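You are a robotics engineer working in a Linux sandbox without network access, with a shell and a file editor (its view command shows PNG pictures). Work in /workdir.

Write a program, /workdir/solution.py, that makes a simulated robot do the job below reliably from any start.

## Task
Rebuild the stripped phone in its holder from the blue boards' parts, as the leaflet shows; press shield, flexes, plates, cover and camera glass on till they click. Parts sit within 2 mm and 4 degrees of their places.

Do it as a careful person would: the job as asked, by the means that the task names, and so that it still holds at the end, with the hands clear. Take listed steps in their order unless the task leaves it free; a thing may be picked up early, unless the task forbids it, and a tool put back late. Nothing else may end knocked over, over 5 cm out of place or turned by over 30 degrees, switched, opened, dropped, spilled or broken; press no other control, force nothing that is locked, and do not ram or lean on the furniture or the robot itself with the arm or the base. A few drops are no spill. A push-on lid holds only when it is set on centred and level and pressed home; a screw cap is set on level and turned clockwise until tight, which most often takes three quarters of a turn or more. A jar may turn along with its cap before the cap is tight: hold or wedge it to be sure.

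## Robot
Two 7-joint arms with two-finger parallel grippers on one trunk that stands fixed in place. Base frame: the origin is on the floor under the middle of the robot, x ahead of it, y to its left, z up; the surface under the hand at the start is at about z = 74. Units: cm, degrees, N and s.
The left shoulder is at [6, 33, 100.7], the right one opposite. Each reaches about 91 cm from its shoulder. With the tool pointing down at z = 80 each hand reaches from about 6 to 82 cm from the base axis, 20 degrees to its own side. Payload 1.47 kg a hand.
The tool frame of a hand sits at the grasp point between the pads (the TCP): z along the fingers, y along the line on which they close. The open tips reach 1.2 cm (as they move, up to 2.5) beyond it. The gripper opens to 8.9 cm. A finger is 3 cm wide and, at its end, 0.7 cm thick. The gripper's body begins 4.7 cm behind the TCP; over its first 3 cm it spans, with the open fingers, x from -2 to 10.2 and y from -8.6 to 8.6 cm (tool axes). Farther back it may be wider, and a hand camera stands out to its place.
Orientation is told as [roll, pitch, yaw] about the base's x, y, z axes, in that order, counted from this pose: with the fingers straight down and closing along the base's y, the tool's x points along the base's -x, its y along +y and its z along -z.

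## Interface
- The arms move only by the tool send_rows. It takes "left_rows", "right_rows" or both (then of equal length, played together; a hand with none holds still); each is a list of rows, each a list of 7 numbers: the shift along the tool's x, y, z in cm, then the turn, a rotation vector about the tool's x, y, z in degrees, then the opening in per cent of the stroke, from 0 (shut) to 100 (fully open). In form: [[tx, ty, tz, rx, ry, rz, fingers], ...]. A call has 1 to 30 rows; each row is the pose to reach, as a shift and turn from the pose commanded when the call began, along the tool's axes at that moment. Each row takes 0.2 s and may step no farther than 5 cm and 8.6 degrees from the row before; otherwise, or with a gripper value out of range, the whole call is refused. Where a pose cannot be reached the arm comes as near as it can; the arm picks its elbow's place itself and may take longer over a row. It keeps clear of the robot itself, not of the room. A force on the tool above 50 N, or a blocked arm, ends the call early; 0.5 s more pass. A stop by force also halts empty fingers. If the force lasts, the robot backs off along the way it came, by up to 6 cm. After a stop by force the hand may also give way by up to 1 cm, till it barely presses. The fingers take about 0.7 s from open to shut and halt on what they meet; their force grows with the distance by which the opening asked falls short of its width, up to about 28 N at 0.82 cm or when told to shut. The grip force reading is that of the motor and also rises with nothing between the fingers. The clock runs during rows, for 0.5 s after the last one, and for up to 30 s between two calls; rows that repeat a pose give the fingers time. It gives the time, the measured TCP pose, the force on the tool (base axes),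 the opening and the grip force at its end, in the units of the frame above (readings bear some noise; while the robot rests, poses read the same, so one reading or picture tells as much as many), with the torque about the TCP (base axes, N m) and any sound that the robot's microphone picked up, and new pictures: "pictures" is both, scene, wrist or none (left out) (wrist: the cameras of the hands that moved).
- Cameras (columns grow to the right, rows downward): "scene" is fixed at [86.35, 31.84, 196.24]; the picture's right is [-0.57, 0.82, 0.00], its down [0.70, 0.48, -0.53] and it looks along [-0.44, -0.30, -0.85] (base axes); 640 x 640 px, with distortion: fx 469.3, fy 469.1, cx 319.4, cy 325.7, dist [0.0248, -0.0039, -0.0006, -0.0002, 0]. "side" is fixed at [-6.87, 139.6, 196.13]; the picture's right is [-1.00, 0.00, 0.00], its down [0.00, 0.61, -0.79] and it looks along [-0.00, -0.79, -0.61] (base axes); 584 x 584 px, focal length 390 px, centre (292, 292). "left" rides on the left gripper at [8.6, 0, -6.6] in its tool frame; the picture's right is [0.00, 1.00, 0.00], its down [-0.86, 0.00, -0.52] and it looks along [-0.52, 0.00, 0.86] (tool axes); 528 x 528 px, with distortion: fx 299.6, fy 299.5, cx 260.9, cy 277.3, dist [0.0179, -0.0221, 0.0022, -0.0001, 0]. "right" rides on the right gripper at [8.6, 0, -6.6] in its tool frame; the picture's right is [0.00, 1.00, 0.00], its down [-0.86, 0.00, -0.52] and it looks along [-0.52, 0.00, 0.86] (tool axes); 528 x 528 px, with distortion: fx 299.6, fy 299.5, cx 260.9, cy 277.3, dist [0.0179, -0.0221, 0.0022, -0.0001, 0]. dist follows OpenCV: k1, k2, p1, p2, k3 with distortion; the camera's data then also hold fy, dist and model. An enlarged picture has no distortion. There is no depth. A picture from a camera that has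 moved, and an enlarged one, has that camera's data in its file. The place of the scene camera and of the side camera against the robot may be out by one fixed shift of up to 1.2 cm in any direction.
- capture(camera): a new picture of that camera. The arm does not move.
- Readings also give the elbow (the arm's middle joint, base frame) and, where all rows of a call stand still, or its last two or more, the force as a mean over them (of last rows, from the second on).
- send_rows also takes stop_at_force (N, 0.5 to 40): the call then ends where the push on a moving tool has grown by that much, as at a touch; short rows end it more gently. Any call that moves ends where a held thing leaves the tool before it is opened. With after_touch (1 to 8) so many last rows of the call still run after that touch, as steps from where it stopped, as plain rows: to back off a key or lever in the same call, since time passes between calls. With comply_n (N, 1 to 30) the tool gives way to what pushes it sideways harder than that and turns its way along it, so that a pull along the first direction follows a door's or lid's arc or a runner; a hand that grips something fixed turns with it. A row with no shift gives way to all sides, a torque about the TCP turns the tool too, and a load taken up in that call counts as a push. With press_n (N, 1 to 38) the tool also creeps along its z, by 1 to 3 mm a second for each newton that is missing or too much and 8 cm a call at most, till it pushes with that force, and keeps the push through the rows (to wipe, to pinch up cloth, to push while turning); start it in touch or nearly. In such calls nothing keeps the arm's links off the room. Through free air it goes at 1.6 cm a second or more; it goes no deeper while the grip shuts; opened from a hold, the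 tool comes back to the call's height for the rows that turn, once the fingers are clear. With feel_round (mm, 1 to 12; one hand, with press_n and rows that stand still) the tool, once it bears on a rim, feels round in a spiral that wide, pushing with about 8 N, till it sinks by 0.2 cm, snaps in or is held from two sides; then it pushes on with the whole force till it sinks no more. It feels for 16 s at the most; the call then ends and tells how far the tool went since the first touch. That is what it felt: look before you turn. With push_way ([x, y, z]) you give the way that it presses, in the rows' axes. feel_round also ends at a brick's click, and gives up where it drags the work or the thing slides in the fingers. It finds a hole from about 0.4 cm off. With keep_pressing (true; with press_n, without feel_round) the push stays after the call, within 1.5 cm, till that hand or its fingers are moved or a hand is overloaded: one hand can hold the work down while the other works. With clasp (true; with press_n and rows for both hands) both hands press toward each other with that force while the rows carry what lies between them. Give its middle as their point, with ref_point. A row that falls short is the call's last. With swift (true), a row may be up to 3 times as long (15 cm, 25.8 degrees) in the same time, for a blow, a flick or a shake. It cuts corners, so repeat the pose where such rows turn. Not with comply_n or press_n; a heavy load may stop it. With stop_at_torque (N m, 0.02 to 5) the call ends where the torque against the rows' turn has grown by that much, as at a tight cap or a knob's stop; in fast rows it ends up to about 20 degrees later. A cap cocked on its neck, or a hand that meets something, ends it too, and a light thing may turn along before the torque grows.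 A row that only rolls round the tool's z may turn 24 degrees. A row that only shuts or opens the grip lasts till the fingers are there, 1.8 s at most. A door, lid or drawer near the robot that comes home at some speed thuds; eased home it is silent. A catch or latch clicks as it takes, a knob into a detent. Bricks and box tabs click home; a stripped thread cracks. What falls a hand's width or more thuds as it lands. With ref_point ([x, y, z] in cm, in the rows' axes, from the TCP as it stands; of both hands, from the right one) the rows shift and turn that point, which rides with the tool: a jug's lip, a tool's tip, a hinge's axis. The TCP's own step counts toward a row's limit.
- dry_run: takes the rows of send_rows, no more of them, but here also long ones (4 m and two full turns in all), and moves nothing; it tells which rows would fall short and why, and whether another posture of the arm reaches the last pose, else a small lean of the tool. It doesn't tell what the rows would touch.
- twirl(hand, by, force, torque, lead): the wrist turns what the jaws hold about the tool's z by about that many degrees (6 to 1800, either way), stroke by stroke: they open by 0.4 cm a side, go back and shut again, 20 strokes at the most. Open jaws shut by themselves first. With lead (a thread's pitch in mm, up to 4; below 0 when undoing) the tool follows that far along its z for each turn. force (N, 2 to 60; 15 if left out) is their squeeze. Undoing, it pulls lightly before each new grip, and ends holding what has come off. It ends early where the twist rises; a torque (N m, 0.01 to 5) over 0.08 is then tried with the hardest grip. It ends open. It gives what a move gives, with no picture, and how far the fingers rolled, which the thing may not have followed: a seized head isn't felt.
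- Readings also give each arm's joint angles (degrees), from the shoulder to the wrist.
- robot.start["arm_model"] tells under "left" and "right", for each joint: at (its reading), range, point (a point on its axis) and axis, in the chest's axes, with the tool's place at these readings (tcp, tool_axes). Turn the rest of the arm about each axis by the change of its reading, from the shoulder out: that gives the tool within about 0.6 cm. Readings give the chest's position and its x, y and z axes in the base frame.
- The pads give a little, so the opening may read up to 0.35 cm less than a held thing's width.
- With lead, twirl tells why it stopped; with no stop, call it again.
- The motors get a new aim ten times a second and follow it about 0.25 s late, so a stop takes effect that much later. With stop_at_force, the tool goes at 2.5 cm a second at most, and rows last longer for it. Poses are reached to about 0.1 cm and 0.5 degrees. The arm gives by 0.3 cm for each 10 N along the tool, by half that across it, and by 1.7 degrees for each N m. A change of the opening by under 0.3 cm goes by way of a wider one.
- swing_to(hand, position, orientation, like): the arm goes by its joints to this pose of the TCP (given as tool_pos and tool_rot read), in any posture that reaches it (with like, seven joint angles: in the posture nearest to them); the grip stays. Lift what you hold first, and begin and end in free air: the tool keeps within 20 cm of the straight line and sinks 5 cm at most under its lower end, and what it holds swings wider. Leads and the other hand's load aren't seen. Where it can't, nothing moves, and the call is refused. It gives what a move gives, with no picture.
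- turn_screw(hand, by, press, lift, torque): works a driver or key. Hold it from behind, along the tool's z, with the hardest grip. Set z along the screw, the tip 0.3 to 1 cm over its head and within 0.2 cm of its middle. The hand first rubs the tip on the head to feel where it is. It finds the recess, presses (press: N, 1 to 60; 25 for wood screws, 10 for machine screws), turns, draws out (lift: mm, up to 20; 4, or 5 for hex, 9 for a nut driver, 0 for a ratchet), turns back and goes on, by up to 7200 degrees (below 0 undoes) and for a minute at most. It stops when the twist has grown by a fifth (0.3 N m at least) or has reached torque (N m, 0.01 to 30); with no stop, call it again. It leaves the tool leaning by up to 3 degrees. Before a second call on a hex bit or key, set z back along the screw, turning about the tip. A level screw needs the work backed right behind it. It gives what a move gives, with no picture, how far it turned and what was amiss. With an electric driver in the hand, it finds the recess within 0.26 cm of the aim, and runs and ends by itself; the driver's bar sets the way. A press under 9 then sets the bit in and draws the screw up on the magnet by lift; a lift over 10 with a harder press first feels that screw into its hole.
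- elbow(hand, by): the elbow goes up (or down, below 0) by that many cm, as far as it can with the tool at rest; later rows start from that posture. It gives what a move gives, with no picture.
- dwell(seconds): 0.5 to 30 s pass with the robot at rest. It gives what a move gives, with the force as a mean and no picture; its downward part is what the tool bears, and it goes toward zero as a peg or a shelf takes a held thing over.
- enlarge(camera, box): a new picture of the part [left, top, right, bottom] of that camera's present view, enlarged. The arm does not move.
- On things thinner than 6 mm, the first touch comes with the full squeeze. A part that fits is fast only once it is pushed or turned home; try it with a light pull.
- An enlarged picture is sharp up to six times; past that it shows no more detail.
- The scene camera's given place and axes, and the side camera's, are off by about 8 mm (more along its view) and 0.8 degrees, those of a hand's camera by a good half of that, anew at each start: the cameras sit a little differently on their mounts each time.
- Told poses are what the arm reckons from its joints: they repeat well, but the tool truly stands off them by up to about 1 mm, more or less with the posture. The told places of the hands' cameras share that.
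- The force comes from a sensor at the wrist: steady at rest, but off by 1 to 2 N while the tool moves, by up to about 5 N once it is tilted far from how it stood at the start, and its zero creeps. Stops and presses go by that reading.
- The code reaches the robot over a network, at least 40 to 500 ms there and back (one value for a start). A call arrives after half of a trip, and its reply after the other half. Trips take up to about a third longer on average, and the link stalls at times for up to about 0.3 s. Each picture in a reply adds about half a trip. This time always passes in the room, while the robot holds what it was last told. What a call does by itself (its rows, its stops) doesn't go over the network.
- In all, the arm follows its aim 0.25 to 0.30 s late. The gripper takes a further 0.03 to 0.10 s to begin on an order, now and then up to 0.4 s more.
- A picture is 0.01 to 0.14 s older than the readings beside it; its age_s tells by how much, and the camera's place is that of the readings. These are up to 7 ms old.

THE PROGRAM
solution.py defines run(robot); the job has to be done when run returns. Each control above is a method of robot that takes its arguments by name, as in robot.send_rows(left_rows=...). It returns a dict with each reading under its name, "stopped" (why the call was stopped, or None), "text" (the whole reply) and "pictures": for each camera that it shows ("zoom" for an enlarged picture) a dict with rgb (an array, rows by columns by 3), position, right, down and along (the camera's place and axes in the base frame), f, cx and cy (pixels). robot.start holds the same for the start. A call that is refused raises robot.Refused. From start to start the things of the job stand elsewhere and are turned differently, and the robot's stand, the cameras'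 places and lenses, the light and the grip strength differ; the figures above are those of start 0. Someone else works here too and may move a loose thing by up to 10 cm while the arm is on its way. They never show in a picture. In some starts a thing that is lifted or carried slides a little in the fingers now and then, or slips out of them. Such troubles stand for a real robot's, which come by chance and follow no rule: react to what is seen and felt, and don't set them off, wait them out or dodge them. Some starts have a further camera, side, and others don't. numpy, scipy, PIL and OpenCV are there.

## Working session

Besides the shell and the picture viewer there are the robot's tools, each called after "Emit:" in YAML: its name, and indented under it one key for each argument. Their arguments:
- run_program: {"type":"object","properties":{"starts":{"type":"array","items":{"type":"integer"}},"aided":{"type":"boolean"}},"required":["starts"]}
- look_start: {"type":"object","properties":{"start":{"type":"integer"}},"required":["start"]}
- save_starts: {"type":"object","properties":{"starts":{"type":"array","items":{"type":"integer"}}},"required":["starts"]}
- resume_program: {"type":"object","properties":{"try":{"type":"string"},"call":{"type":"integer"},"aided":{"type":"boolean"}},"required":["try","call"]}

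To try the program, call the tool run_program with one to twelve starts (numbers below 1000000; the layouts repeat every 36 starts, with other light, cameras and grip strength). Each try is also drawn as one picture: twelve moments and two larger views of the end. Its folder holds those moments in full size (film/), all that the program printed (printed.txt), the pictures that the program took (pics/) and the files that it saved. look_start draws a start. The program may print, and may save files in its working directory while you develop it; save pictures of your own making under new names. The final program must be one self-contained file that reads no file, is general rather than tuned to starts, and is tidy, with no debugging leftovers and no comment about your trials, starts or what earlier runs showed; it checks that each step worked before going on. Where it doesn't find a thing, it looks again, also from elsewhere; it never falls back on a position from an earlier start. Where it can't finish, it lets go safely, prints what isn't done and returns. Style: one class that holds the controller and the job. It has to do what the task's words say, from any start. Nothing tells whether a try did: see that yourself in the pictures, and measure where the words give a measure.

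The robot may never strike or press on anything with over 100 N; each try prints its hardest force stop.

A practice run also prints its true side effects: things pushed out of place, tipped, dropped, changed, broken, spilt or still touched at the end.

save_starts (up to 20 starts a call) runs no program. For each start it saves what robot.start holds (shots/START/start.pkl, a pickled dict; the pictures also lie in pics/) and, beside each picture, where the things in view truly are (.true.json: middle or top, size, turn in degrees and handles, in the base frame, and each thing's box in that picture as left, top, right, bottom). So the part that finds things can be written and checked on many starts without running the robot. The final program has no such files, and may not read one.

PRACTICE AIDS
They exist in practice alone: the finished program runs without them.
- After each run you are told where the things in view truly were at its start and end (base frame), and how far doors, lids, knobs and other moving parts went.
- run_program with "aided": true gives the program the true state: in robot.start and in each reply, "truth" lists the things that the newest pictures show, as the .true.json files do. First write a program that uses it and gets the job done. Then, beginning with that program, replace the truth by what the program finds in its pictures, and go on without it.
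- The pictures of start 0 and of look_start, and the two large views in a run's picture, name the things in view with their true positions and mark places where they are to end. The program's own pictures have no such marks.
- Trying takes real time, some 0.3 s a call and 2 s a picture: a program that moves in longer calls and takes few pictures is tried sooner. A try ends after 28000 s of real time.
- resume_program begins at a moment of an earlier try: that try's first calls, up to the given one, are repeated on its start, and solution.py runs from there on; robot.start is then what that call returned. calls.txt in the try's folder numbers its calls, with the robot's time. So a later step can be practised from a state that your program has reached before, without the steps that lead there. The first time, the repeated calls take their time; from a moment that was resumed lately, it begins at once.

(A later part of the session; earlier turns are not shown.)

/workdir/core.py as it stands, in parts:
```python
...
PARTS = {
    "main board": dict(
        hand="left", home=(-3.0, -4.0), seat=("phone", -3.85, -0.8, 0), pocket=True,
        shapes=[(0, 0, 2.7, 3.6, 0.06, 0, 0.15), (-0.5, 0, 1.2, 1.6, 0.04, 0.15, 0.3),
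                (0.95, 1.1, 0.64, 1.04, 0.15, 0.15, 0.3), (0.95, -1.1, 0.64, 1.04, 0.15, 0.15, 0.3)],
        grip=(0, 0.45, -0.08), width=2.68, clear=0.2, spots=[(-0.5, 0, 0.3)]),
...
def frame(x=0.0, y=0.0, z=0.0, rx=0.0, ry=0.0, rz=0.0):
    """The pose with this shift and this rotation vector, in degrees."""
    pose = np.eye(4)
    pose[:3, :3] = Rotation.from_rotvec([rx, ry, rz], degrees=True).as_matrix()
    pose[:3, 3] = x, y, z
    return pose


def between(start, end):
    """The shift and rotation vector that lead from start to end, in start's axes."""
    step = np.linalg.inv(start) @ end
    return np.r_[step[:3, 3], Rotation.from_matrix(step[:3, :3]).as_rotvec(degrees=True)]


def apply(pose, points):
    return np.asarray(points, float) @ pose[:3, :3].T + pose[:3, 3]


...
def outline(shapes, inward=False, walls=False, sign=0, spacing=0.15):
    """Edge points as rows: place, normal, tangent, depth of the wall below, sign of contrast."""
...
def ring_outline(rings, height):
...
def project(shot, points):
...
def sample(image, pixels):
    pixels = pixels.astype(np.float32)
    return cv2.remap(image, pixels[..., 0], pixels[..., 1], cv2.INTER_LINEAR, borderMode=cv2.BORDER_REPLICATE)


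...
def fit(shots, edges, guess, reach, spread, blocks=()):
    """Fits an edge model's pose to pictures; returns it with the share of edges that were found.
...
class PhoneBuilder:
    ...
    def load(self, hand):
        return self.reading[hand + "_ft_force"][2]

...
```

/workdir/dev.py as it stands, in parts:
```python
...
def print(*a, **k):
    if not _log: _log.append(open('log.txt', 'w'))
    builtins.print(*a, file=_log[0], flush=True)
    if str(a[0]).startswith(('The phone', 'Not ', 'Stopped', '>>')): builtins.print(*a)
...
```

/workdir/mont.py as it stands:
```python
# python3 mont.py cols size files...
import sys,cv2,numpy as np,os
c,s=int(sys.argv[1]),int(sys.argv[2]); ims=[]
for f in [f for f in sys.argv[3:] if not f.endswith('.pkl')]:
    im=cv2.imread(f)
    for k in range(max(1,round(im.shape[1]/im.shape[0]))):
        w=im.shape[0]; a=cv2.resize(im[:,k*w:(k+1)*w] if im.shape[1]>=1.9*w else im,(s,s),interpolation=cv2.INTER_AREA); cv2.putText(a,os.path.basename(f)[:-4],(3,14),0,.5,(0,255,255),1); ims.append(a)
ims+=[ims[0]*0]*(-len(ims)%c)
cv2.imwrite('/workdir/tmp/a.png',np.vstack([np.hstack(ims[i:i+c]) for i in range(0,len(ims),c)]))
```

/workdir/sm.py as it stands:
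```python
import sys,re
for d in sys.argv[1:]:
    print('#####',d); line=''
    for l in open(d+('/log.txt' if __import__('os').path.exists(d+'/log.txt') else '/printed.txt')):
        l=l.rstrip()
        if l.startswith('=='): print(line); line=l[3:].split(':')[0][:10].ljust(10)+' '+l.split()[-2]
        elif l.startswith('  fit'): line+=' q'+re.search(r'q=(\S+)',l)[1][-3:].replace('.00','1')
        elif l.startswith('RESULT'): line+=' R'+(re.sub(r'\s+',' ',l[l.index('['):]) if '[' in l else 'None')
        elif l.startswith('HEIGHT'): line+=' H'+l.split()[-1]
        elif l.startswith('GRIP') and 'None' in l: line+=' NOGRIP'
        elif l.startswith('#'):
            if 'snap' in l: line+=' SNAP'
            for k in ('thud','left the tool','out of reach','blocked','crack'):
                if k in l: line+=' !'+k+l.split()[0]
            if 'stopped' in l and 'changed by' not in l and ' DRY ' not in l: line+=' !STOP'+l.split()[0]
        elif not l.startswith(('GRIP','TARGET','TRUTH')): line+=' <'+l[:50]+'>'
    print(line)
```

```bash
cd /workdir && cat core.py | sed -n 760,1100p
```

```text
            if better > quality + 0.08:
                return other, better
        return pose, quality

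    def approach(self, part, place):
        """Brings the open fingers over a place and measures the part there; returns how well it is seen, or 0."""
        for _ in range(2):
            over = self.at_ease(part.hand, place @ part.grip, max(place[2, 3], TABLE + 1.2) + 1.6)
            if not self.reach(part.hand, tool_for(over, part.width), min(part.width + 0.7, STROKE)):
                return 0
            pose, quality = self.measure(part, place, (0.5, 0.5, 0, 0, 0, 2), (1, 1, 0, 0, 0, 1))
            if quality < 0.66 or self.buried(part, pose):
                return 0
            shift, place = between(place, pose), pose
            if np.linalg.norm(shift[:2]) < 0.7 and abs(shift[5]) < 4:
                break
        part.pose = place
        return quality

    def seek(self, part, place, span, turn):
        """Looks from two sides for a part within span cm and turn degrees of a place; returns likely poses, best first."""
        x, y, shots = *place[:2, 3], []
        for side in (-6, 6):
            self.reach(part.hand, tool_for(frame(x - 8, y + side, TABLE + span, rz=-90), 0, 31), 0)
            shots.append(self.look(part.hand, [x, y, TABLE + 1], 2 * span + part.size))
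        edges, step = outline(part.shapes), np.clip(12 / part.size, 1.5, 8)
        yaws = yaw_of(place) + np.arange(-turn, turn, step)
        others = [other.pose for other in self.parts.values() if other is not part and other.size < 1.6 * part.size]
        found = []
        for height in TABLE + np.arange(5) * 0.5:
            matches = [level(match, height) for _, match in search(shots, edges, [x, y, height + part.top], span, yaws, 10)]
            for match in [match for match in matches if all(apart(match, other) > 0.3 for other in others)][:4]:
                flat = fit(shots, edges, match, (0.15, 0.15, 0.3, 0, 0, step), (0.3, 0.3, 0.3, 0, 0, step))
                tilted = fit(shots, edges, flat[0], (0, 0, 0.3, 25, 25, 0), (0.3, 0.3, 0.3, 15, 15, step))
                found.append(tilted if tilted[1] > flat[1] + 0.08 else flat)
        poses = []
        for pose, quality in sorted(found, key=lambda result: 0.01 * apart(result[0], place) - result[1]):
            if quality > 0.5 and all(apart(pose, other) > 0.7 for other in poses) and not self.buried(part, pose):
                poses.append(pose)
        return poses[:3]

    def confirm(self, part, place):
        """Checks by sight and touch that a part lies at a place, and leaves the open fingers over it."""
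        quality = self.approach(part, place)
        if not quality or tilt_of(part.pose) > 8 or part.clicks and self.near_seat(part):
            return quality > part.sure
        proud = self.feel(part, part.spots[0] if part.pocket else (0, 0, part.top))
        self.lift(part.hand, 1.3)
        if proud is None:
            return False
        height = part.pose[2, 3] + proud
        quality = self.approach(part, frame(z=proud) @ part.pose)
        misfit = height - part.pose[2, 3]
        part.pose = frame(z=misfit) @ part.pose
        return quality > part.sure - 0.06 and abs(misfit) < 0.2

    def locate(self, part):
        """Finds a part that is not where it was and leaves the open fingers over it."""
        last = part.pose
        for place in ((last, 8, 60), (last, 12, 180), (self.board[part.hand], 14, 180), (self.phone[part.hand], 12, 180)):
            if any(self.confirm(part, pose) for pose in self.seek(part, *place)):
                return
        raise RuntimeError(f"the {part.name} is not found lying where it can be gripped")

    def best_grip(self, part):
        """The pads' frame and width that suit a part where it lies: the usual ones, unless others have more room."""
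        _, _, length, breadth, radius, bottom, top = part.shapes[0]
        depth, boxes = part.grip[2, 3], self.obstacles(part)
        shallow = part.pose @ frame(z=max(top - 0.25, bottom + 0.05, depth) - depth)
        grips = [(part.grip, part.width, -0.2 * (tilt_of(part.pose) < 6) - 0.5 * self.near_seat(part))]
        for turn, width, side in ((0, length, breadth), (90, breadth, length), (-90, breadth, length), (180, length, breadth)):
            grips += [(frame(rz=turn) @ frame(0, share * (side - 2 * radius), depth, rx=roll), width, 0.3 * abs(share) - roll / 400)
                      for share in (0, -0.2, 0.2, -0.4, 0.4) for roll in (0, -20, -40) if width + 0.7 < STROKE]

        def cost(grip, width, bother):
            pads = shallow @ grip
            room = headroom(apply(pads, hand_points(width)), self.table(part.hand), boxes)
            failures = sum(np.exp(-np.linalg.norm(between(grip, tried) / [1, 1, 1, 30, 30, 30])) for tried in part.tried)
            bother += abs(heading_of(pads)) / 600 + abs(pads[2, 0]) + 2 * self.strain(part.hand, pads) + 0.2 * failures
            return bother - min(3 * room + 0.15, room / 2, 0.1)

        grip, width, _ = min(grips, key=lambda entry: cost(*entry))
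        part.tried.append(grip)
        return grip, width

    def free_wrist(self, part):
        """Bends the wrist the other way if the arm, as it stands over a part, could not carry it to its seat."""
        hand, here = part.hand, self.aim[part.hand]
        there = level(self.goal(part, self.phone[hand]), 0) @ np.linalg.inv(level(part.pose, 0)) @ here
        if "short" in self.robot.dry_run(**{hand + "_rows": [[*between(here, there).tolist(), 50]]})["text"]:
            self.cross(hand, here, -self.reading[hand + "_joint angles"][5])
            self.travel(hand, here, self.opening[hand])
            self.approach(part, part.pose)

    def pick(self, part):
        """Lifts a part from where it was measured; returns its pose in the tool's frame, or None."""
        hand, width = part.hand, part.width
        wide, squeeze = self.opening[hand], width - part.pinch
        grip = tool_for(part.pose @ part.grip, width)
        self.move(hand, (frame(z=1) @ grip, wide, 1))
        for deeper in (0, 0.09, 0.18):
            target = frame(z=-deeper) @ grip
            free = self.move(hand, (frame(z=0.3) @ target, wide, 0.35), (target, wide, 0.15), stop_at_force=3)
            if not free:
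                short = self.tip(hand)[2, 3] + 0.02 - (target @ corner(width))[2, 3]
                target = frame(z=max(short, 0)) @ target
            self.move(hand, (target, wide, 1), (target, width + 0.1, 1), (target, squeeze, 1))
            on_pads = self.gap(hand) > width - (0.03 if part.top < 0.2 else 0.06)
            if on_pads or self.clicked or not free or deeper > 0.1 or not self.holds(part):
                break
            self.move(hand, (target, wide, 1))
        if self.clicked:
            squeeze = wide
            self.move(hand, (target, wide, 1))
        held = np.linalg.inv(self.tool(hand)) @ part.pose
        height = max(TABLE + 3 + 0.1 * part.size - part.pose[2, 3], 1 + 0.1 * part.size)
        self.move(hand, (frame(z=0.3) @ target, squeeze, 0.3), (frame(z=height) @ target, squeeze, 0.8))
        return held if self.holds(part) else None

    def regard(self, part, held):
        """Measures how a part sits in the fingers, which centre it; returns its pose in the tool's frame, or None."""
        if not self.holds(part):
            return None
        tool, pads, pivot = self.tool(part.hand), corner(part.width), part.grip
        guess = tool @ pads @ frame(0, *(np.linalg.inv(pads) @ held @ pivot)[1:3, 3])
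        length, sag = part.shapes[0][2], 2 if part.width < 0.6 else 0
        pose, quality = fit([self.view(part, tool @ held)], moved(np.linalg.inv(pivot), part.edges), guess,
                            (0, 0.5, 0, 0, 0, 0.3 * length + 2 * part.twist),
                            (0.005 + 0.004 * part.twist, 0.3, 0, sag, sag / 5, 0.06 * length + part.twist))
        return np.linalg.inv(tool) @ (pose if quality > 0.5 else guess) @ np.linalg.inv(pivot)

    def release(self, part, target):
        """Opens the fingers at a tool pose, or just above it if they bear on something there."""
        hand, squeeze, ajar = part.hand, self.opening[part.hand], part.width + AJAR
        unloaded = self.load(hand)
        self.move(hand, (frame(z=0.4) @ target, squeeze, 0.4), (target, squeeze, 0.2))
        if self.load(hand) > unloaded + 0.9:
            target = frame(z=0.04 + (self.load(hand) - unloaded) / 28) @ target
            self.move(hand, (target, squeeze, 1))
        above = frame(z=1.3) @ target
        self.move(hand, (target, ajar, 1), (target, ajar, 1), (above, ajar, 0.45), (above, min(ajar + 1.8, STROKE), 1))

    def carry(self, part, held, place, height):
        """Carries a part to a height over a place; returns its pose in the tool's frame, or notes where it may have fallen."""
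        hand, start = part.hand, part.pose
        part.pose, hover = place, frame(z=height) @ place @ np.linalg.inv(held)
        if not self.travel(hand, hover, self.opening[hand], 3):
            if not self.holds(part):
                here = level(self.tool(hand) @ held, start[2, 3])
                part.pose = frame(*(start - here)[:3, 3] * min(6 / (apart(start, here) + 1e-6), 1)) @ here
                return None
            if not (self.cross(hand, hover) and self.travel(hand, hover, self.opening[hand], 3)) and self.holds(part):
                raise RuntimeError(f"the {hand} hand does not get the {part.name} to its place")
        return self.regard(part, held)

    def place(self, part, held):
        """Carries a part to its seat and lets it go; tells whether it got there."""
        hand, height = part.hand, 1.2 - part.shapes[0][5] - 0.6 * self.seat_of(part)[2, 3]
        held = self.carry(part, held, self.goal(part, self.phone[hand]), height)
        if held is None:
            return False
        phone = self.measure_phone(hand, [block(self.tool(hand) @ held, part.shapes[0], 0.05)])
        drop = max(part.clear - (np.linalg.inv(held) @ corner(part.width))[2, 3], 0.02)
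        self.release(part, self.goal(part, phone) @ frame(0, DRAG * part.width + part.drift, drop) @ np.linalg.inv(held))
        return True

    def set_aside(self, part):
        """Lays a part flat on the clear table before the holder if it lies badly for its usual grip; tells whether it does."""
        grip, width = self.best_grip(part)
        if grip is part.grip and tilt_of(part.pose) < 6 and abs(heading_of(part.pose)) < EASY_TURN:
            return False
        hand, loose = part.hand, Record(**{**vars(part), "grip": grip, "width": width})
        over = frame(z=max(TABLE + 1.2 - part.pose[2, 3], 0) + 1.6) @ tool_for(part.pose @ grip, width)
        if not self.reach(hand, over, width + 0.7):
            return True
        pose, quality = self.measure(part, part.pose, (0.4, 0.4, 0, 0, 0, 2), (0.5, 0.5, 0, 0, 0, 1))
        loose.pose = pose if quality > 0.66 else part.pose
        held = self.pick(loose)
        if held is not None:
            inward = (90 - SIDE[hand] * round(yaw_of(grip))) % 360 - 90
            yaw = SIDE[hand] * (inward - np.clip(inward, -40, 100)) - 90
            spot = frame(*apply(self.phone[hand], CLEARING)[:2], self.table(hand) - min(part.shapes[0][5], 0), rz=yaw)
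            held = self.carry(loose, held, spot, 3.5 + 0.1 * part.size)
        if held is not None:
            drop = max(self.table(hand) - (spot @ np.linalg.inv(held) @ corner(width))[2, 3], 0) + 0.08
            self.release(loose, frame(z=drop) @ spot @ np.linalg.inv(held))
            part.tried.clear()
        part.pose = loose.pose
        return True

    def inspect(self, part):
        """Measures a part in the phone; returns its pose in its seat's frame, or None."""
        phone = self.measure_phone(part.hand)
        seat, turn = phone @ self.seat_of(part), 1.5 if part.pocket else 5
        pose, quality = self.measure(part, seat @ frame(z=0.1 * part.clicks), (0.3, 0.3, 0, 0, 0, turn),
                                     (0.2, 0.2, 0.006 * part.size, 0, 0, turn))
        if quality < 0.6:
            return None
        offset = level(np.linalg.inv(seat) @ pose, 0)
        part.pose = self.goal(part, phone) @ offset
        return offset

    def feel(self, part, spot):
        """Sets the shut fingertips on a spot of a part; returns how proud it stands, or None."""
        place = self.at_ease(part.hand, part.pose @ frame(*spot))
        self.reach(part.hand, tool_for(frame(z=1) @ place, 0.1), 0.1)
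        height = self.touch(part.hand, place[2, 3] + 0.15, 0.4)
        return None if height is None else height - place[2, 3]

    def slide(self, part, offset, wedge):
        """Draws a part toward its seat under a fingertip; tells whether it was felt.

        wedge: if the way is across the phone, the fingers' slant bears on the part's rear edge instead.
        """
        hand = part.hand
        spot = np.array(max(part.ends or part.spots, key=lambda point: np.linalg.norm(apply(offset, point) - point)))
        way = spot - apply(offset, spot)
        wedge &= abs(way[1]) > abs(way[0])
        if wedge:
            breadth = next(shape[3] for shape in part.shapes if shape[6] == spot[2])
            spot = spot - [0, np.sign(way[1]) * (breadth / 2 + 0.1), 0]
        felt = self.feel(part, spot) is not None
        if felt:
            down = frame(z=-0.1) @ self.aim[hand]
            way = part.pose[:3, :3] @ way * (1 + (0.15 if wedge else 0.08 if part.pocket else 0.02) / np.linalg.norm(way))
            self.move(hand, (down, 0.1, 1), (down, 0.1, 1), *[(frame(*way) @ down, 0.1, 0.1)] * 3)
        self.lift(hand, 1.3)
        self.lift(hand, 0, opening=STROKE)
        return felt

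    def press(self, part):
        """Feels whether a part lies flat, and presses it if it has to click; tells whether it is home."""
        slack = 0.01 * part.checks
        for spot in part.spots:
            proud = self.feel(part, spot)
            if part.clicks and proud is not None and -0.15 < proud < 0.25 + 2 * slack:
                self.push(part.hand)
            else:
                self.lift(part.hand, 1.3)
        if part.clicks or proud is None:
            return part.clicks and self.clicked
        flat = -0.12 - slack < proud < (0.08 if part.pocket else 0.13) + slack
        if flat and part.pocket:
            self.floor[part.hand] += np.clip((proud - 0.025) / 2, -0.04, 0.04)
        return flat

    def settle(self, part):
        """Checks a part that lies under the open fingers at its seat and brings it home; tells whether it is."""
        half = np.array([*part.shapes[0][2:4], 0]) / 2
        marks = half * [[1, 1, 0], [1, -1, 0], [-1, 1, 0], [-1, -1, 0]] if part.pocket else np.array(part.ends or part.spots)
        for attempt in range(4):
            offset = self.inspect(part)
            if offset is None:
                if not self.clicked:
                    return False
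                offset = np.eye(4)
            stray, turn = abs(apply(offset, marks) - marks).max(), abs(yaw_of(offset))
            if self.clicked or stray < (0.12 if part.clicks else 0.075) + 0.01 * attempt and turn < 3.3:
                if self.press(part):
                    self.fitted[part.name] = self.seat_of(part) @ offset
                    return True
            elif part.eager or stray > 1 or turn > (12 if part.pocket else 3.3):
                return False
            part.checks += 1
            if not self.slide(part, offset, part.pocket and attempt != 2):
                break
        return False

    def fit_part(self, part):
        """Picks, places and checks a part, and fetches it again where it goes astray."""
        self.use(part.hand)
        self.clicked, unchecked = False, self.fitted.pop(part.name, None) is not None
        for attempt in range(12):
            find = self.confirm if attempt else self.approach
            if attempt % 4 == 3 and not self.near_seat(part) or not find(part, part.pose):
                self.locate(part)
            if not ((unchecked or self.clicked) and self.near_seat(part)):
                unchecked = True
                if (attempt or apart(part.pose, part.pedestal) > 0.7) and self.set_aside(part):
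                    continue
                self.free_wrist(part)
                held = self.pick(part)
                if held is None or not self.place(part, held):
                    continue
            part.eager &= attempt < 7
            if self.settle(part):
                return
            unchecked = False
        raise RuntimeError(f"the {part.name} does not go home")

    def prepare(self):
        for hand in SIDE:
            self.survey(hand)
        self.active = "left"
        for hand in ("right", "left"):
            self.study(hand)

    def work(self):
        try:
            self.prepare()
            for part in self.parts.values():
                if part.under:
                    self.fit_part(self.parts[part.under])
                self.fit_part(part)
        except (RuntimeError, self.robot.Refused) as trouble:
            print("Stopped:", trouble)
        if self.active:
            self.let_go(self.active)
            self.park(self.active)
        missing = [name for name in self.parts if name not in self.fitted]
        print("Not fitted: " + ", ".join(missing) if missing else "The phone is rebuilt.")


def run(robot):
    PhoneBuilder(robot).work()
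```

```bash
cd /workdir && cat dev.py; cat ed.py; cat lg.sh; cat tmp/odd.py; ls runs | tail -15; ./lg.sh 033_start115 'dock plate' | cut -c1-260 | head -60
```

```text
# ---------------- debugging harness ----------------
import pickle, base64, time, zlib
np.set_printoptions(suppress=True, linewidth=200, precision=3)
import builtins
_log = []
def print(*a, **k):
    if not _log: _log.append(open('log.txt', 'w'))
    builtins.print(*a, file=_log[0], flush=True)
    if str(a[0]).startswith(('The phone', 'Not ', 'Stopped', '>>')): builtins.print(*a)
_fit = fit; _n = [0]; TAG = ['']; QUIET = [False]; LAST = []
def overlay(shot, edges, pose, blocks):
    im = np.ascontiguousarray((shot.image ** 1.5 * 255).astype('u1')[..., ::-1])
    v = sight(shot, edges, pose, blocks)
    im = cv2.resize(im, None, fx=2, fy=2, interpolation=cv2.INTER_CUBIC)
    for p in v.pixels: cv2.circle(im, tuple(np.rint((p * 2 + .5) * 16).astype(int)), 20, (0, 0, 255), -1, cv2.LINE_AA, 4)
    return im
def fit(shots, edges, guess, reach, spread, blocks=()):
    pose, q = _fit(shots, edges, guess, reach, spread, blocks); LAST[:] = [shots]
    if QUIET[0]: return pose, q
    _n[0] += 1
    name = f'f{_n[0]:03d}_{TAG[0]}'
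    print(f'  fit {name} q={q:.2f} d={between(guess, pose)} at {pose[:3,3]} {yaw_of(pose):.2f}')
    cv2.imwrite(name + '.jpg', np.hstack([overlay(s, edges, pose, blocks) for s in shots]), [1, 88])
    ss = [{**vars(s), 'image': np.rint(s.image ** 2 * 255).astype('u1')} for s in shots]
    pickle.dump((ss, edges, guess, reach, spread, blocks, pose, q), open(name + '.pkl', 'wb'))
    return pose, q
USUAL = ('t:', 'left_', 'right_', 'chest', 'left joints allow', 'right joints allow', 'stopped in')
class Spy:
    def __init__(s, robot, n=0): s._r = robot; s.start = robot.start; s.Refused = robot.Refused; s.n = n
    def __getattr__(s, k):
        f = getattr(s._r, k)
        def g(**kw):
            try: r = f(**kw)
            except s.Refused as e:
                print('REFUSED', k, str(e)[:300]); raise
            if k == 'dry_run':
                s.n += 1; print(f'#{s.n} DRY', {a: (b if a != 'text' else b[:400]) for a, b in r.items() if a in ('text', 'stopped')}); return r
            s.n += 1
            if k in ('capture', 'enlarge'): return r
            h = kw.get('hand') or ('left' if 'left_rows' in kw else 'right')
            o = Record(reading=r); T = PhoneBuilder.tool(o, h) @ corner(r[h + '_finger_gap'])
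            e = between(level(T), T)[3:5]
            print(f"#{s.n} t{r['t']} {h[0]} tip {T[:3,3]} yaw {yaw_of(T):.1f} tilt {e.round(1)} gap {r[h+'_finger_gap']} {r[h+'_gripper_force']}N F {r[h+'_ft_force']} E {np.rint(r[h+'_elbow']).astype(int)} J {np.rint(r[h+'_joint angles']).astype(int)}", str(r['stopped'] or '')[:75], *[l[:260] for l in r['text'].split('\n') if l and not l.strip().startswith(USUAL+('hardest','stops so')) and 'joints allow' not in l])
            return r
        return g
KEEP = ('aim', 'opening', 'mount', 'correction', 'phone', 'floor', 'board', 'fitted', 'active')
class Dev(PhoneBuilder):
    def __init__(s, robot):
        st = pickle.loads(zlib.decompress(base64.b64decode(STATE))) if STATE else None
        spy = Spy(robot, st['n'] if st else 0)
        if st: spy.start = {**robot.start, 'pictures': {h: {**p, 'rgb': np.zeros((528, 528, 3), 'u1')} for h, p in st['lens'].items()}}
        super().__init__(spy)
        if st:
            for k, v in st['vars'].items(): setattr(s, k, v)
            for n, p in st['poses'].items(): s.parts[n].pose = p; s.parts[n].pedestal = s.board[s.parts[n].hand] @ frame(*s.parts[n].home, PEDESTAL)
    def save(s, name):
        st = dict(n=s.robot.n, vars={k: v for k, v in vars(s).items() if k not in ('robot', 'reading', 'parts')}, poses={n: getattr(p, 'pose', None) for n, p in s.parts.items()}, peds={n: getattr(p, 'pedestal', None) for n, p in s.parts.items()},
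                  lens={h: {k: v for k, v in s.robot.start['pictures'][h].items() if k != 'rgb'} for h in SIDE})
        pickle.dump(st, open(f'state_{s.robot.n:03d}.pkl', 'wb')); print(f'== {name}: state {s.robot.n} t={s.reading["t"]}')
    def fit_part(s, part):
        s.save(part.name); TAG[0] = part.name.replace(' ', '_'); return super().fit_part(part)
    def inspect(s, part, *a, **k):
        r = super().inspect(part, *a, **k); print('RESULT', part.name, None if r is None else between(np.eye(4), r)[[0, 1, 5]]); return r
    def feel(s, part, *a, **k):
        r = super().feel(part, *a, **k); print('HEIGHT', part.name, r if r is None else round(r, 3)); return r
    def slide(s, part, *a, **k):
        print('SLIDE', part.name); return super().slide(part, *a, **k)
    def pick(s, part, *a, **k):
        r = super().pick(part, *a, **k); print('GRIP', part.name, None if r is None else (np.linalg.inv(r) @ corner(part.width))[:3, 3]); return r
    def seek(s, part, place, *a):
        QUIET[0] = True; r = super().seek(part, place, *a); QUIET[0] = False
        if LAST: cv2.imwrite(f'seek{s.robot.n}.jpg', np.hstack([overlay(x, outline(part.shapes), r[0] if r else place, ()) for x in LAST[0]]), [1, 80])
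        print('SEEK', part.name, place[:3, 3], a, [(p[:3, 3].round(2).tolist(), round(yaw_of(p)), round(tilt_of(p))) for p in r]); s.truth(part); return r
    def truth(s, part):
        key = {'battery': 'slim battery', 'dock plate': 'dock cover', 'board plate': 'board cover'}.get(part.name, part.name)
        for t in s.reading.get('truth') or []:
            if key in t['name']: print('TRUTH', t.get('centre'), t.get('yaw'), t.get('tilt'))
    def best_grip(s, part):
        g, w = super().best_grip(part)
        _, _, _, _, _, bottom, top = part.shapes[0]; depth = part.grip[2, 3]
        pads = part.pose @ frame(z=max(top - 0.25, bottom + 0.05, depth) - depth) @ g
        print('CHOICE', part.name, 'usual' if g is part.grip else (round(yaw_of(g)), g[:3, 3].round(2).tolist(), round(tilt_of(g))), 'room', round(headroom(apply(pads, hand_points(w)), s.table(part.hand), s.obstacles(part)), 2),
              'strain', round(s.strain(part.hand, pads), 1), 'part', part.pose[:3, 3].round(2), round(yaw_of(part.pose)), round(tilt_of(part.pose))); s.truth(part)
        return g, w
    def release(s, part, target):
        print('TARGET', (target @ corner(part.width))[:3, 3]); return super().release(part, target)
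    def snap(s, hand, point, size, name):
        sh = s.look(hand, point, size); cv2.imwrite(name + '.png', (sh.image ** 1.5 * 255).astype('u1')[..., ::-1]); return sh
# tiny edit helper: rep(old,new), method(name,text)
import re
S={'s':open('/workdir/core.py').read()}
def rep(a,b):
    assert S['s'].count(a)==1,(S['s'].count(a),a); S['s']=S['s'].replace(a,b)
def method(name,text,indent='    '):
    s=S['s']; m=re.search(r'^'+indent+r'def '+name+r'\(',s,re.M); assert m,name
    e=re.compile(r'^\n+(?=('+indent+r'(def |# |@))|def |class )',re.M).search(s,m.end())
    S['s']=s[:m.start()]+(text.strip('\n')+'\n' if text else '')+s[e.start()+(0 if text else 1):]
def save(): open('/workdir/core.py','w').write(S['s']); compile(S['s'],'core','exec')
# lg.sh run 'part' [n] : log of one part, compact
awk -v p="== $2" 'index($0,p)==1{f=1;print;next} /^==/{f=0} f' runs/$1/log.txt | sed -E 's/ +/ /g; s/\[ /\[/g; s/stopped in row.*changed by.*/TOUCH/; s/ tilt \[[^]]*\]//; s/ t[0-9.]+ ([lr]) tip/ \1/' | { if [ -z "$J" ]; then sed -E 's/ E \[.*J \[[^]]*\]//'; else cat; fi; } | cut -c1-${W:-190}
import sys,subprocess,re
out=subprocess.run(['python3','/workdir/sm.py',*sys.argv[1:]],capture_output=True,text=True).stdout
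for l in out.split('\n'):
    if l.startswith('#####'): print(l[11:]); continue
    R=[[float(x) for x in r.split()] for r in re.findall(r'R\[(.*?)\]',l)]
    H=re.findall(r' H(\S+)',l)
    odd=re.search('SLIDE|NOGRIP|SEEK|STOP|CHOICE|None|Stopped|!',l) or len(R)>1 or any(abs(r[2])>2.5 or max(abs(r[0]),abs(r[1]))>0.1 for r in R)
    if odd:
        l=re.sub(r' q[.\d]+','',l); l=re.sub(r'<SLIDE[^>]*>','S',l); l=re.sub(r'<SEEK[^>]*>','SEEK',l); l=re.sub(r'<CHOICE \w+ \w+ ([^>]{0,22})[^>]*>',r'<\1>',l)
        l=re.sub(r'R\[(.*?)\]',lambda m:'(%+.2f,%+.2f,%+.0f)'%tuple(map(float,m[1].split())),l)
        print('  ',re.sub(' +',' ',l)[:420])
032_start72
032_start77
032_start89
033_start111
033_start112
033_start113
033_start114
033_start115
033_start116
033_start117
033_start118
033_start119
033_start120
033_start121
033_start122
== dock plate: state 460 t=691.9
#461 r [69.732 3.833 85.076] yaw -89.7 gap 0.0 22.9N F [0.5, 1.8, 0.3] 
#462 r [53.939 -30.046 90.019] yaw -89.8 gap 0.0 22.6N F [0.8, 0.9, 0.4] 
#463 l [74.156 24.367 84.237] yaw -93.1 gap 0.0 22.8N F [0.2, -0.8, 1.1] 
#464 l [74.111 24.431 76.872] yaw -93.0 gap 3.07 0.0N F [0.3, -0.9, 1.3] 
#465 l [74.111 24.375 76.912] yaw -93.1 gap 3.07 0.0N F [0.4, -0.9, 1.2] 
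 fit f100_dock_plate q=0.91 d=[0.109 0.02 0. 0. 0. 0.073] at [74.202 24.267 75.295] -92.86
#467 DRY {'stopped': None, 'text': 'every row is in reach'}
#468 l [74.226 24.305 76.263] yaw -93.1 gap 3.07 0.1N F [0.4, -0.8, 1.1] 
#469 l [74.141 24.245 75.202] yaw -93.1 gap 3.07 0.0N F [0.4, -0.8, 1.2] 
#470 l [74.162 24.284 75.192] yaw -93.1 gap 2.39 6.6N F [0.4, -0.8, 1.3] 
#471 l [74.192 24.325 77.422] yaw -93.0 gap 2.39 7.4N F [0.1, -0.9, 1.2] 
GRIP dock plate [-0.015 -0.042 -0.103]
#472 l [71.403 11.047 77.591] yaw -90.4 gap 2.08 0.2N F [-3.1, -3.7, 1.4] stopped in row 7 (left hand): the held thing left the tool; the commanded p
#473 l [72.603 17.13 76.842] yaw -89.8 gap 3.07 0.1N F [-0.1, -1.1, 1.1] 
#474 l [72.603 16.929 76.862] yaw -90.3 gap 3.07 0.1N F [0.1, -0.9, 1.2] 
 fit f101_dock_plate q=0.18 d=[-0.117 0.192 0. 0. 0. -0.292] at [72.857 17.022 75.295] -90.45
 fit f102_dock_plate q=0.24 d=[0.007 0.132 0.01 0. 0. 0.916] at [71.847 18.041 75.305] -92.07
 fit f103_dock_plate q=0.48 d=[0.023 -0.213 -0.014 0. 0. 0.927] at [71.652 15.644 75.281] -92.06
 fit f104_dock_plate q=0.18 d=[0.045 0.036 -0.002 0. 0. -1.482] at [73.552 18.011 75.293] -89.94
 fit f105_dock_plate q=0.19 d=[-0.035 0.1 0.039 0. 0. -3.178] at [72.672 16.906 75.333] -112.01
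#476 l [72.663 16.959 85.072] yaw -90.3 gap 3.07 0.1N F [0.5, -1.0, 1.2] 
#477 l [64.693 10.969 84.118] yaw -90.0 gap 3.07 0.2N F [-0.3, -0.5, 1.3] 
#478 l [64.644 10.909 81.939] yaw -90.0 gap 0.0 22.7N F [0.3, -0.8, 1.3] 
#479 l [64.644 10.939 81.979] yaw -90.0 gap 0.0 23.0N F [0.2, -0.8, 1.0] 
#481 l [64.644 10.939 84.959] yaw -90.0 gap 0.0 22.7N F [0.0, -0.9, 1.2] 
#482 l [64.599 22.914 84.169] yaw -90.0 gap 0.0 23.1N F [0.0, 0.2, 0.8] 
#483 l [64.604 22.959 81.959] yaw -90.0 gap 0.0 22.5N F [0.2, -0.4, 1.4] 
#484 l [64.594 22.939 81.979] yaw -90.0 gap 0.0 22.5N F [0.1, -0.8, 0.9] 
SEEK dock plate [72.665 16.905 75.295] (8, 60) []
#486 l [64.649 22.969 84.949] yaw -89.9 gap 0.0 22.8N F [0.4, -0.7, 0.7] 
#487 l [64.674 10.953 85.959] yaw -89.8 gap 0.0 22.7N F [0.3, -1.1, 0.7] 
#488 l [64.664 10.929 85.959] yaw -90.0 gap 0.0 22.2N F [0.1, -0.9, 1.0] 
#489 l [64.664 10.939 85.959] yaw -90.0 gap 0.0 22.7N F [0.1, -0.8, 1.0] 
#491 l [64.669 22.856 85.999] yaw -89.9 gap 0.0 22.6N F [0.1, -0.7, 1.0] 
#492 l [64.669 22.856 85.999] yaw -89.9 gap 0.0 22.8N F [0.3, -0.8, 1.0] 
#493 l [64.669 22.856 85.999] yaw -89.9 gap 0.0 22.4N F [0.1, -0.7, 1.0] 
SEEK dock plate [72.665 16.905 75.295] (12, 180) [([69.71, 14.95, 76.05], 89, 0), ([68.12, 7.63, 76.25], 0, 0)]
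#495 l [69.672 14.904 84.236] yaw -35.1 gap 0.0 22.3N F [-0.1, 0.1, 1.1] 
#496 l [69.667 14.917 77.742] yaw -35.0 gap 3.07 0.2N F [-0.2, 0.1, 1.6] 
#497 l [69.642 14.935 77.711] yaw -35.0 gap 3.07 0.0N F [-0.2, -0.2, 1.0] 
 fit f106_dock_plate q=0.41 d=[-0.065 -0.281 0. 0. 0. 0.749] at [69.987 14.877 76.046] 89.95
 fit f107_dock_plate q=0.60 d=[-0.06 0.02 0.023 0. 0. -1.499] at [69.401 14.083 76.069] 100.72
 fit f108_dock_plate q=0.46 d=[0.008 -0.048 -0.1 0. 0. 0.748] at [70.856 15.003 75.945] 89.38
 fit f109_dock_plate q=0.41 d=[-0.127 -0.165 -0.036 0. 0. -3.009] at [69.979 14.879 76.009] 90.15
 fit f110_dock_plate q=0.54 d=[-0.025 0.075 0.012 0. 0. 0.304] at [70.832 15.574 76.058] 88.94
#499 l [68.097 7.667 77.912] yaw -35.0 gap 3.07 0.1N F [-0.1, 0.5, 0.9] 
#500 l [68.062 7.635 77.861] yaw -35.0 gap 3.07 0.1N F [-0.2, -0.1, 1.1] 
 fit f111_dock_plate q=0.49 d=[-0.288 -0.291 0. 0. 0. -0.321] at [67.829 7.345 76.253] -0.51
 fit f112_dock_plate q=0.63 d=[-0.016 -0.02 0.151 0. 0. 0.917] at [68.152 8.016 76.403] 0.17
 fit f113_dock_plate q=0.49 d=[-0.005 -0.172 0.003 0. 0. -0.342] at [68.941 8.015 76.256] -7.89
 fit f114_dock_plate q=0.39 d=[-0.049 0.069 0.083 0. 0. -2.185] at [69.022 8.807 76.336] -5.20
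 fit f115_dock_plate q=0.45 d=[0.024 -0.118 -0.033 0. 0. -0.972] at [68.448 8.866 76.22 ] -22.10
#502 l [68.062 7.645 85.021] yaw -35.0 gap 3.07 0.1N F [-0.3, -0.1, 0.8] 
#503 l [62.408 22.183 87.968] yaw -89.8 gap 3.07 0.0N F [0.0, -0.8, 1.4] 
#504 l [62.374 22.163 87.999] yaw -89.7 gap 0.0 23.1N F [0.2, -0.8, 1.1] 
#505 l [62.374 22.163 87.999] yaw -89.7 gap 0.0 22.5N F [0.1, -0.9, 1.2] 
#507 l [62.424 34.126 87.949] yaw -89.9 gap 0.0 22.7N F [0.1, -1.3, 0.7] 
#508 l [62.424 34.14 87.959] yaw -89.8 gap 0.0 22.4N F [0.1, -1.0, 1.0] 
#509 l [62.424 34.14 87.949] yaw -89.8 gap 0.0 22.8N F [0.1, -1.0, 0.9] 
```

```bash
cd /workdir && ls runs/033_start115 | head -20; ls runs/033_start115/seek*; ls runs/033_start115/film; python3 mont.py 1 1400 runs/033_start115/seek*.jpg
```

```text
calls.txt
f001_.jpg
f001_.pkl
f002_.jpg
f002_.pkl
f003_.jpg
f003_.pkl
f004_.jpg
f004_.pkl
f005_.jpg
f005_.pkl
f006_.jpg
f006_.pkl
f007_.jpg
f007_.pkl
f008_.jpg
f008_.pkl
f009_main_board.jpg
f009_main_board.pkl
f010_main_board.jpg
runs/033_start115/seek485.jpg
runs/033_start115/seek494.jpg
runs/033_start115/seek510.jpg
runs/033_start115/seek523.jpg
runs/033_start115/seek63.jpg
00_0s.png
01_35s.png
02_72s.png
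03_98s.png
04_143s.png
05_201s.png
06_279s.png
07_386s.png
08_534s.png
09_625s.png
10_733s.png
11_828s.png
```

View /workdir/tmp/a.png

```text
read_image /workdir/tmp/a.png failed: ret.returncode=1, ret.stderr=b'convert: the picture is 1400x14000 pixels; each side may be at most 4096\n'
```

```bash
cd /workdir && cat mont.py; python3 -c "
import cv2
im=cv2.imread('runs/033_start115/seek523.jpg'); print(im.shape); cv2.imwrite('tmp/a.png',cv2.resize(im,None,fx=0.7,fy=0.7,interpolation=cv2.INTER_AREA))"
```

```text
# python3 mont.py cols size files...
import sys,cv2,numpy as np,os
c,s=int(sys.argv[1]),int(sys.argv[2]); ims=[]
for f in [f for f in sys.argv[3:] if not f.endswith('.pkl')]:
    im=cv2.imread(f)
    for k in range(max(1,round(im.shape[1]/im.shape[0]))):
        w=im.shape[0]; a=cv2.resize(im[:,k*w:(k+1)*w] if im.shape[1]>=1.9*w else im,(s,s),interpolation=cv2.INTER_AREA); cv2.putText(a,os.path.basename(f)[:-4],(3,14),0,.5,(0,255,255),1); ims.append(a)
ims+=[ims[0]*0]*(-len(ims)%c)
cv2.imwrite('/workdir/tmp/a.png',np.vstack([np.hstack(ims[i:i+c]) for i in range(0,len(ims),c)]))
(1056, 2112, 3)
```

View /workdir/tmp/a.png

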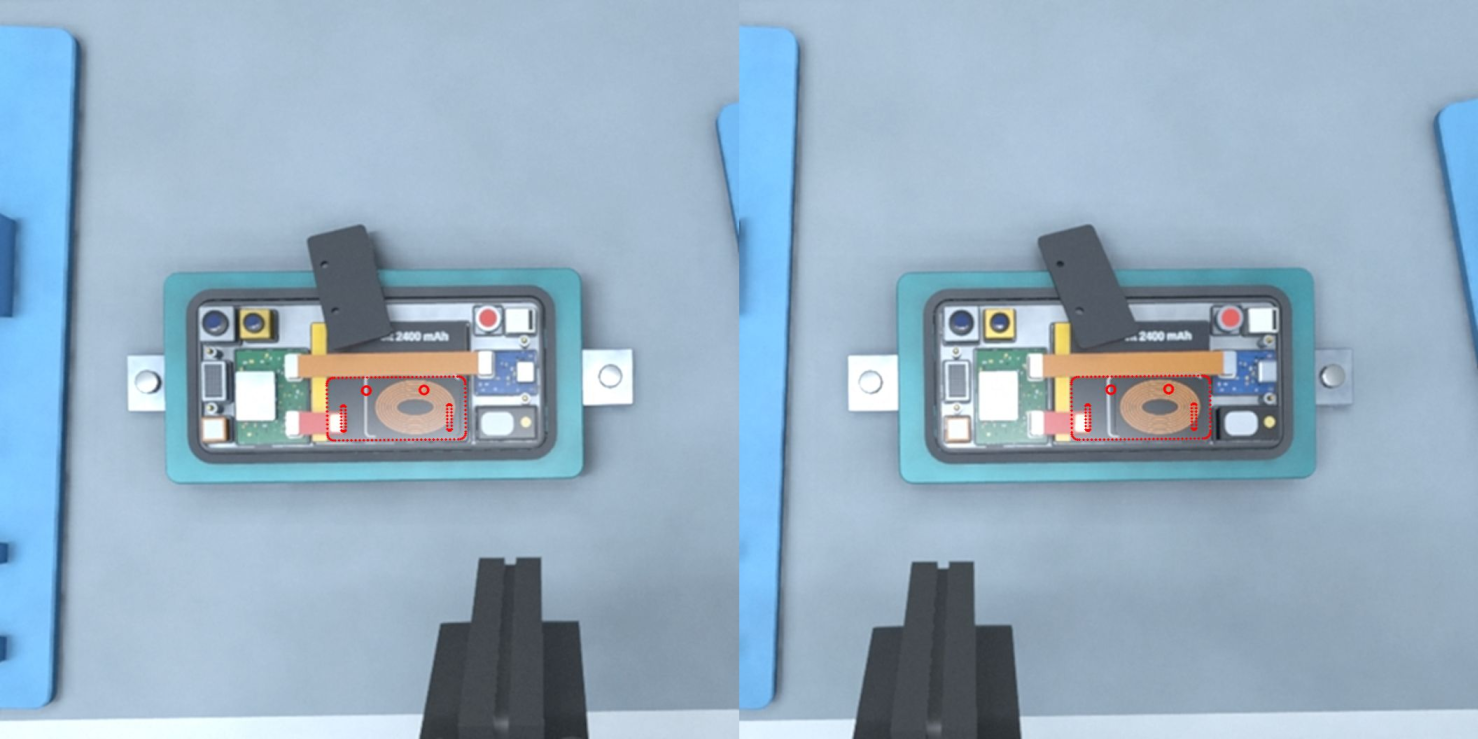

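```bash
cd /workdir && cat tmp/crop.py; cat tmp/coil.py; ls runs/033_start112/*.jpg | sed 's/.*\///' | tr '\n' ' ' | cut -c1-2500; ./lg.sh 033_start112 'main camera' | cut -c1-170
```

```text
import sys,cv2,numpy as np,pickle,os
sys.path.insert(0,'/workdir'); from core import *
# crop.py size cols pkl... : crops round the fitted pose, raw picture
size=float(sys.argv[1]); cols=int(sys.argv[2]); ims=[]
for f in sys.argv[3:]:
    ss,edges,guess,reach,spread,blocks,pose,q=pickle.load(open(f,'rb'))
    s=Record(**ss[0]); c=project(s,pose[:3,3][None]+[0,0,edges[0,2]])[0]; k=s.focal[0]/(s.camera[2,3]-pose[2,3])*size/2
    M=np.array([[2*k/450,0,c[0]-k],[0,2*k/450,c[1]-k]])
    im=cv2.warpAffine(((s.image/255.)**.7*255).astype('u1')[...,::-1].copy(),M,(450,450),flags=cv2.INTER_CUBIC|cv2.WARP_INVERSE_MAP)
    cv2.putText(im,f.split('/')[-2][4:]+' '+os.path.basename(f)[:-4],(3,14),0,.45,(0,255,255),1); ims.append(im)
ims+=[ims[0]*0]*(-len(ims)%cols)
cv2.imwrite('/workdir/tmp/a.png',np.vstack([np.hstack(ims[i:i+cols]) for i in range(0,len(ims),cols)]))
import sys,glob,pickle,numpy as np
sys.path.insert(0,'/workdir'); from core import *
P=PARTS['charging coil']; E=ring_outline(P['rings'],0.1)
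for r in sys.argv[1:]:
    out=[]
    for f in sorted(glob.glob(r+'/f*.pkl')):
        if not any(k in f for k in ('coil','flex','plate')): continue
        ss,edges,guess,reach,spread,blocks,pose,q=pickle.load(open(f,'rb'))
        if not len(blocks): continue
        s=Record(**{**ss[0],'image':np.sqrt(ss[0]['image'].astype('f4')/255)})
        seat=pose@frame(*P['seat'][1:])
        p,q=fit([s],E,seat,(.7,.4,0,0,0,3),(.5,.5,0,0,0,4),blocks[-1:] if 0 else ())
        d=between(seat,p)
        out.append(f"{f.split('/')[-1][5:-4].replace('charging_','').replace('battery_','b')[:6]}({d[0]:+.2f},{d[1]:+.2f}|{q:.1f})")
    print(r[-6:],' '.join(out[1:11]))
f001_.jpg f002_.jpg f003_.jpg f004_.jpg f005_.jpg f006_.jpg f007_.jpg f008_.jpg f009_main_board.jpg f010_main_board.jpg f011_main_board.jpg f012_main_board.jpg f013_main_board.jpg f014_dock_board.jpg f015_dock_board.jpg f016_dock_board.jpg f017_dock_board.jpg f018_dock_board.jpg f019_front_camera.jpg f020_front_camera.jpg f021_front_camera.jpg f022_front_camera.jpg f023_front_camera.jpg f024_ear_speaker.jpg f025_ear_speaker.jpg f026_ear_speaker.jpg f027_ear_speaker.jpg f028_ear_speaker.jpg f029_wide_camera.jpg f030_wide_camera.jpg f031_wide_camera.jpg f032_wide_camera.jpg f033_wide_camera.jpg f034_main_camera.jpg f035_main_camera.jpg f036_main_camera.jpg f037_main_camera.jpg f038_main_camera.jpg f039_coin_motor.jpg f040_coin_motor.jpg f041_coin_motor.jpg f042_coin_motor.jpg f043_coin_motor.jpg f044_headphone_jack.jpg f045_headphone_jack.jpg f046_headphone_jack.jpg f047_headphone_jack.jpg f048_headphone_jack.jpg f049_speaker_box.jpg f050_speaker_box.jpg f051_speaker_box.jpg f052_speaker_box.jpg f053_speaker_box.jpg f054_battery.jpg f055_battery.jpg f056_battery.jpg f057_battery.jpg f058_battery.jpg f059_chip_shield.jpg f060_chip_shield.jpg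 f061_chip_shield.jpg f062_chip_shield.jpg f063_chip_shield.jpg f064_charging_coil.jpg f065_charging_coil.jpg f066_charging_coil.jpg f067_charging_coil.jpg f068_charging_coil.jpg f069_battery_flex.jpg f070_battery_flex.jpg f071_battery_flex.jpg f072_battery_flex.jpg f073_battery_flex.jpg f074_long_flex.jpg f075_long_flex.jpg f076_long_flex.jpg f077_long_flex.jpg f078_long_flex.jpg f079_dock_plate.jpg f080_dock_plate.jpg f081_dock_plate.jpg f082_dock_plate.jpg f083_dock_plate.jpg f084_board_plate.jpg f085_board_plate.jpg f086_board_plate.jpg f087_board_plate.jpg f088_board_plate.jpg f089_charging_coil.jpg f090_charging_coil.jpg f091_charging_coil.jpg f092_back_cover.jpg f093_back_cover.jpg f094_back_cover.jpg f095_back_cover.jpg f096_back_cover.jpg f097_camera_glass.jpg f098_camera_glass.jpg f099_camera_glass.jpg f100_camera_glass.jpg f101_camera_glass.jpg 
== main camera: state 151 t=196.9
#152 l [76.328 7.682 85.005] yaw -90.1 gap 0.0 20.9N F [-0.2, 0.0, -1.1] 
#153 l [59.022 20.04 84.189] yaw -92.3 gap 0.0 20.5N F [-0.2, 0.2, -1.1] 
#154 l [59.093 20.049 76.918] yaw -92.2 gap 2.0 0.1N F [-0.1, 0.0, -0.6] 
#155 l [59.058 19.975 76.886] yaw -92.2 gap 2.0 0.1N F [-0.3, 0.1, -0.9] 
 fit f034_main_camera q=1.00 d=[0.17 0.054 0. 0. 0. 0.289] at [59.603 19.818 75.295] -91.99
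#157 DRY {'stopped': None, 'text': 'every row is in reach'}
#158 l [59.138 19.835 76.636] yaw -92.2 gap 2.0 0.1N F [0.0, 0.3, -0.9] 
#159 l [59.173 19.785 75.708] yaw -92.2 gap 2.0 0.0N F [-0.1, 0.3, -0.9] 
#160 l [59.169 19.795 75.601] yaw -92.2 gap 1.27 9.0N F [0.0, 0.1, -1.2] 
#161 l [59.134 19.795 77.47 ] yaw -92.2 gap 1.27 8.4N F [-0.4, 0.4, -1.0] 
GRIP main camera [0.038 -0.433 0.306]
#162 l [75.92 8.971 77.161] yaw -90.7 gap 1.27 9.3N F [-0.4, -0.3, -0.9] 
#163 l [75.91 9.006 77.131] yaw -90.8 gap 1.27 9.4N F [-0.2, 0.3, -1.2] 
 fit f035_main_camera q=0.97 d=[0.026 0.057 0. 0. -0. 1.566] at [75.919 8.981 77.185] -89.22
 fit f036_main_camera q=0.98 d=[-0.079 -0.01 -0.006 -0.04 0.003 0.193] at [74.395 3.394 75.582] -90.11
TARGET [75.916 9.167 76.25 ]
#166 l [75.874 9.121 76.25 ] yaw -91.5 gap 1.27 8.2N F [-0.4, 0.1, -1.0] 
#167 l [75.904 9.142 77.62 ] yaw -91.5 gap 3.25 0.1N F [0.1, 0.1, -1.0] 
 fit f037_main_camera q=0.95 d=[-0.063 0.026 -0.007 -0.049 -0.024 0.215] at [74.43 3.377 75.581] -90.08
 fit f038_main_camera q=1.00 d=[-0.021 0.023 -0.002 0. 0. 0.028] at [76.411 9.145 75.574] -90.06
RESULT main camera [-0.021 0.023 0.028]
#170 l [76.377 9.117 77.357] yaw -90.2 gap 0.0 22.9N F [-0.4, 0.2, -1.0] 
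#171 l [76.382 9.107 77.369] yaw -90.2 gap 0.0 22.8N F [-0.2, 0.2, -1.2] 
#172 l [76.422 9.127 76.389] yaw -90.2 gap 0.0 22.0N F [-0.4, -0.1, 0.0] TOUCH
HEIGHT main camera 0.033
#173 l [76.407 9.157 77.677] yaw -90.2 gap 0.0 22.9N F [-0.3, 0.1, -0.9] 
```

```bash
cd /workdir && cat > tmp/track.py <<'EOF'
# track.py run 'part' size : crops of a part's seat in all later phone pictures
import sys,glob,pickle,numpy as np,cv2,os
sys.path.insert(0,'/workdir'); from core import *
r,name,size=sys.argv[1],sys.argv[2],float(sys.argv[3])
P=PARTS[name]; E=ring_outline(P['rings'],0.1) if 'rings' in P else outline(P['shapes'])
def seat(n):
    s=PARTS[n]['seat']; return (np.eye(4) if s[0]=='phone' else seat(s[0]))@frame(*s[1:])
ims=[]; on=False; N=300
for f in sorted(glob.glob(r+'/f*.pkl')):
    on|=name.replace(' ','_') in f
    if not on: continue
    ss,edges,guess,reach,spread,blocks,pose,q=pickle.load(open(f,'rb'))
    if not len(blocks): continue
    s=Record(**{**ss[0],'image':np.sqrt(ss[0]['image'].astype('f4')/255)})
    st=pose@seat(name)
    p,q=fit([s],E,st,(.3,.3,0,0,0,3),(.5,.5,0,0,0,4)); d=between(st,p)
    t=np.linspace(-size/2,size/2,N); g=np.dstack([*np.meshgrid(t,-t),np.full((N,N),P['shapes'][0][6])])
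    im=(sample(s.image,project(s,apply(st,g)))**1.3*255).astype('u1')[...,::-1].copy()
    cv2.putText(im,f"{os.path.basename(f)[:-4][:14]} {d[0]:+.2f} {d[1]:+.2f} {d[5]:+.0f}",(3,14),0,.45,(0,255,255),1); ims.append(im)
ims=ims[-int(os.environ.get('K',30)):]; cols=6
ims+=[ims[0]*0]*(-len(ims)%cols)
cv2.imwrite('/workdir/tmp/a.png',np.vstack([np.hstack(ims[i:i+cols]) for i in range(0,len(ims),cols)]))
EOF
python3 tmp/track.py runs/033_start112 'main camera' 3.5
```

```text
(no output)
```

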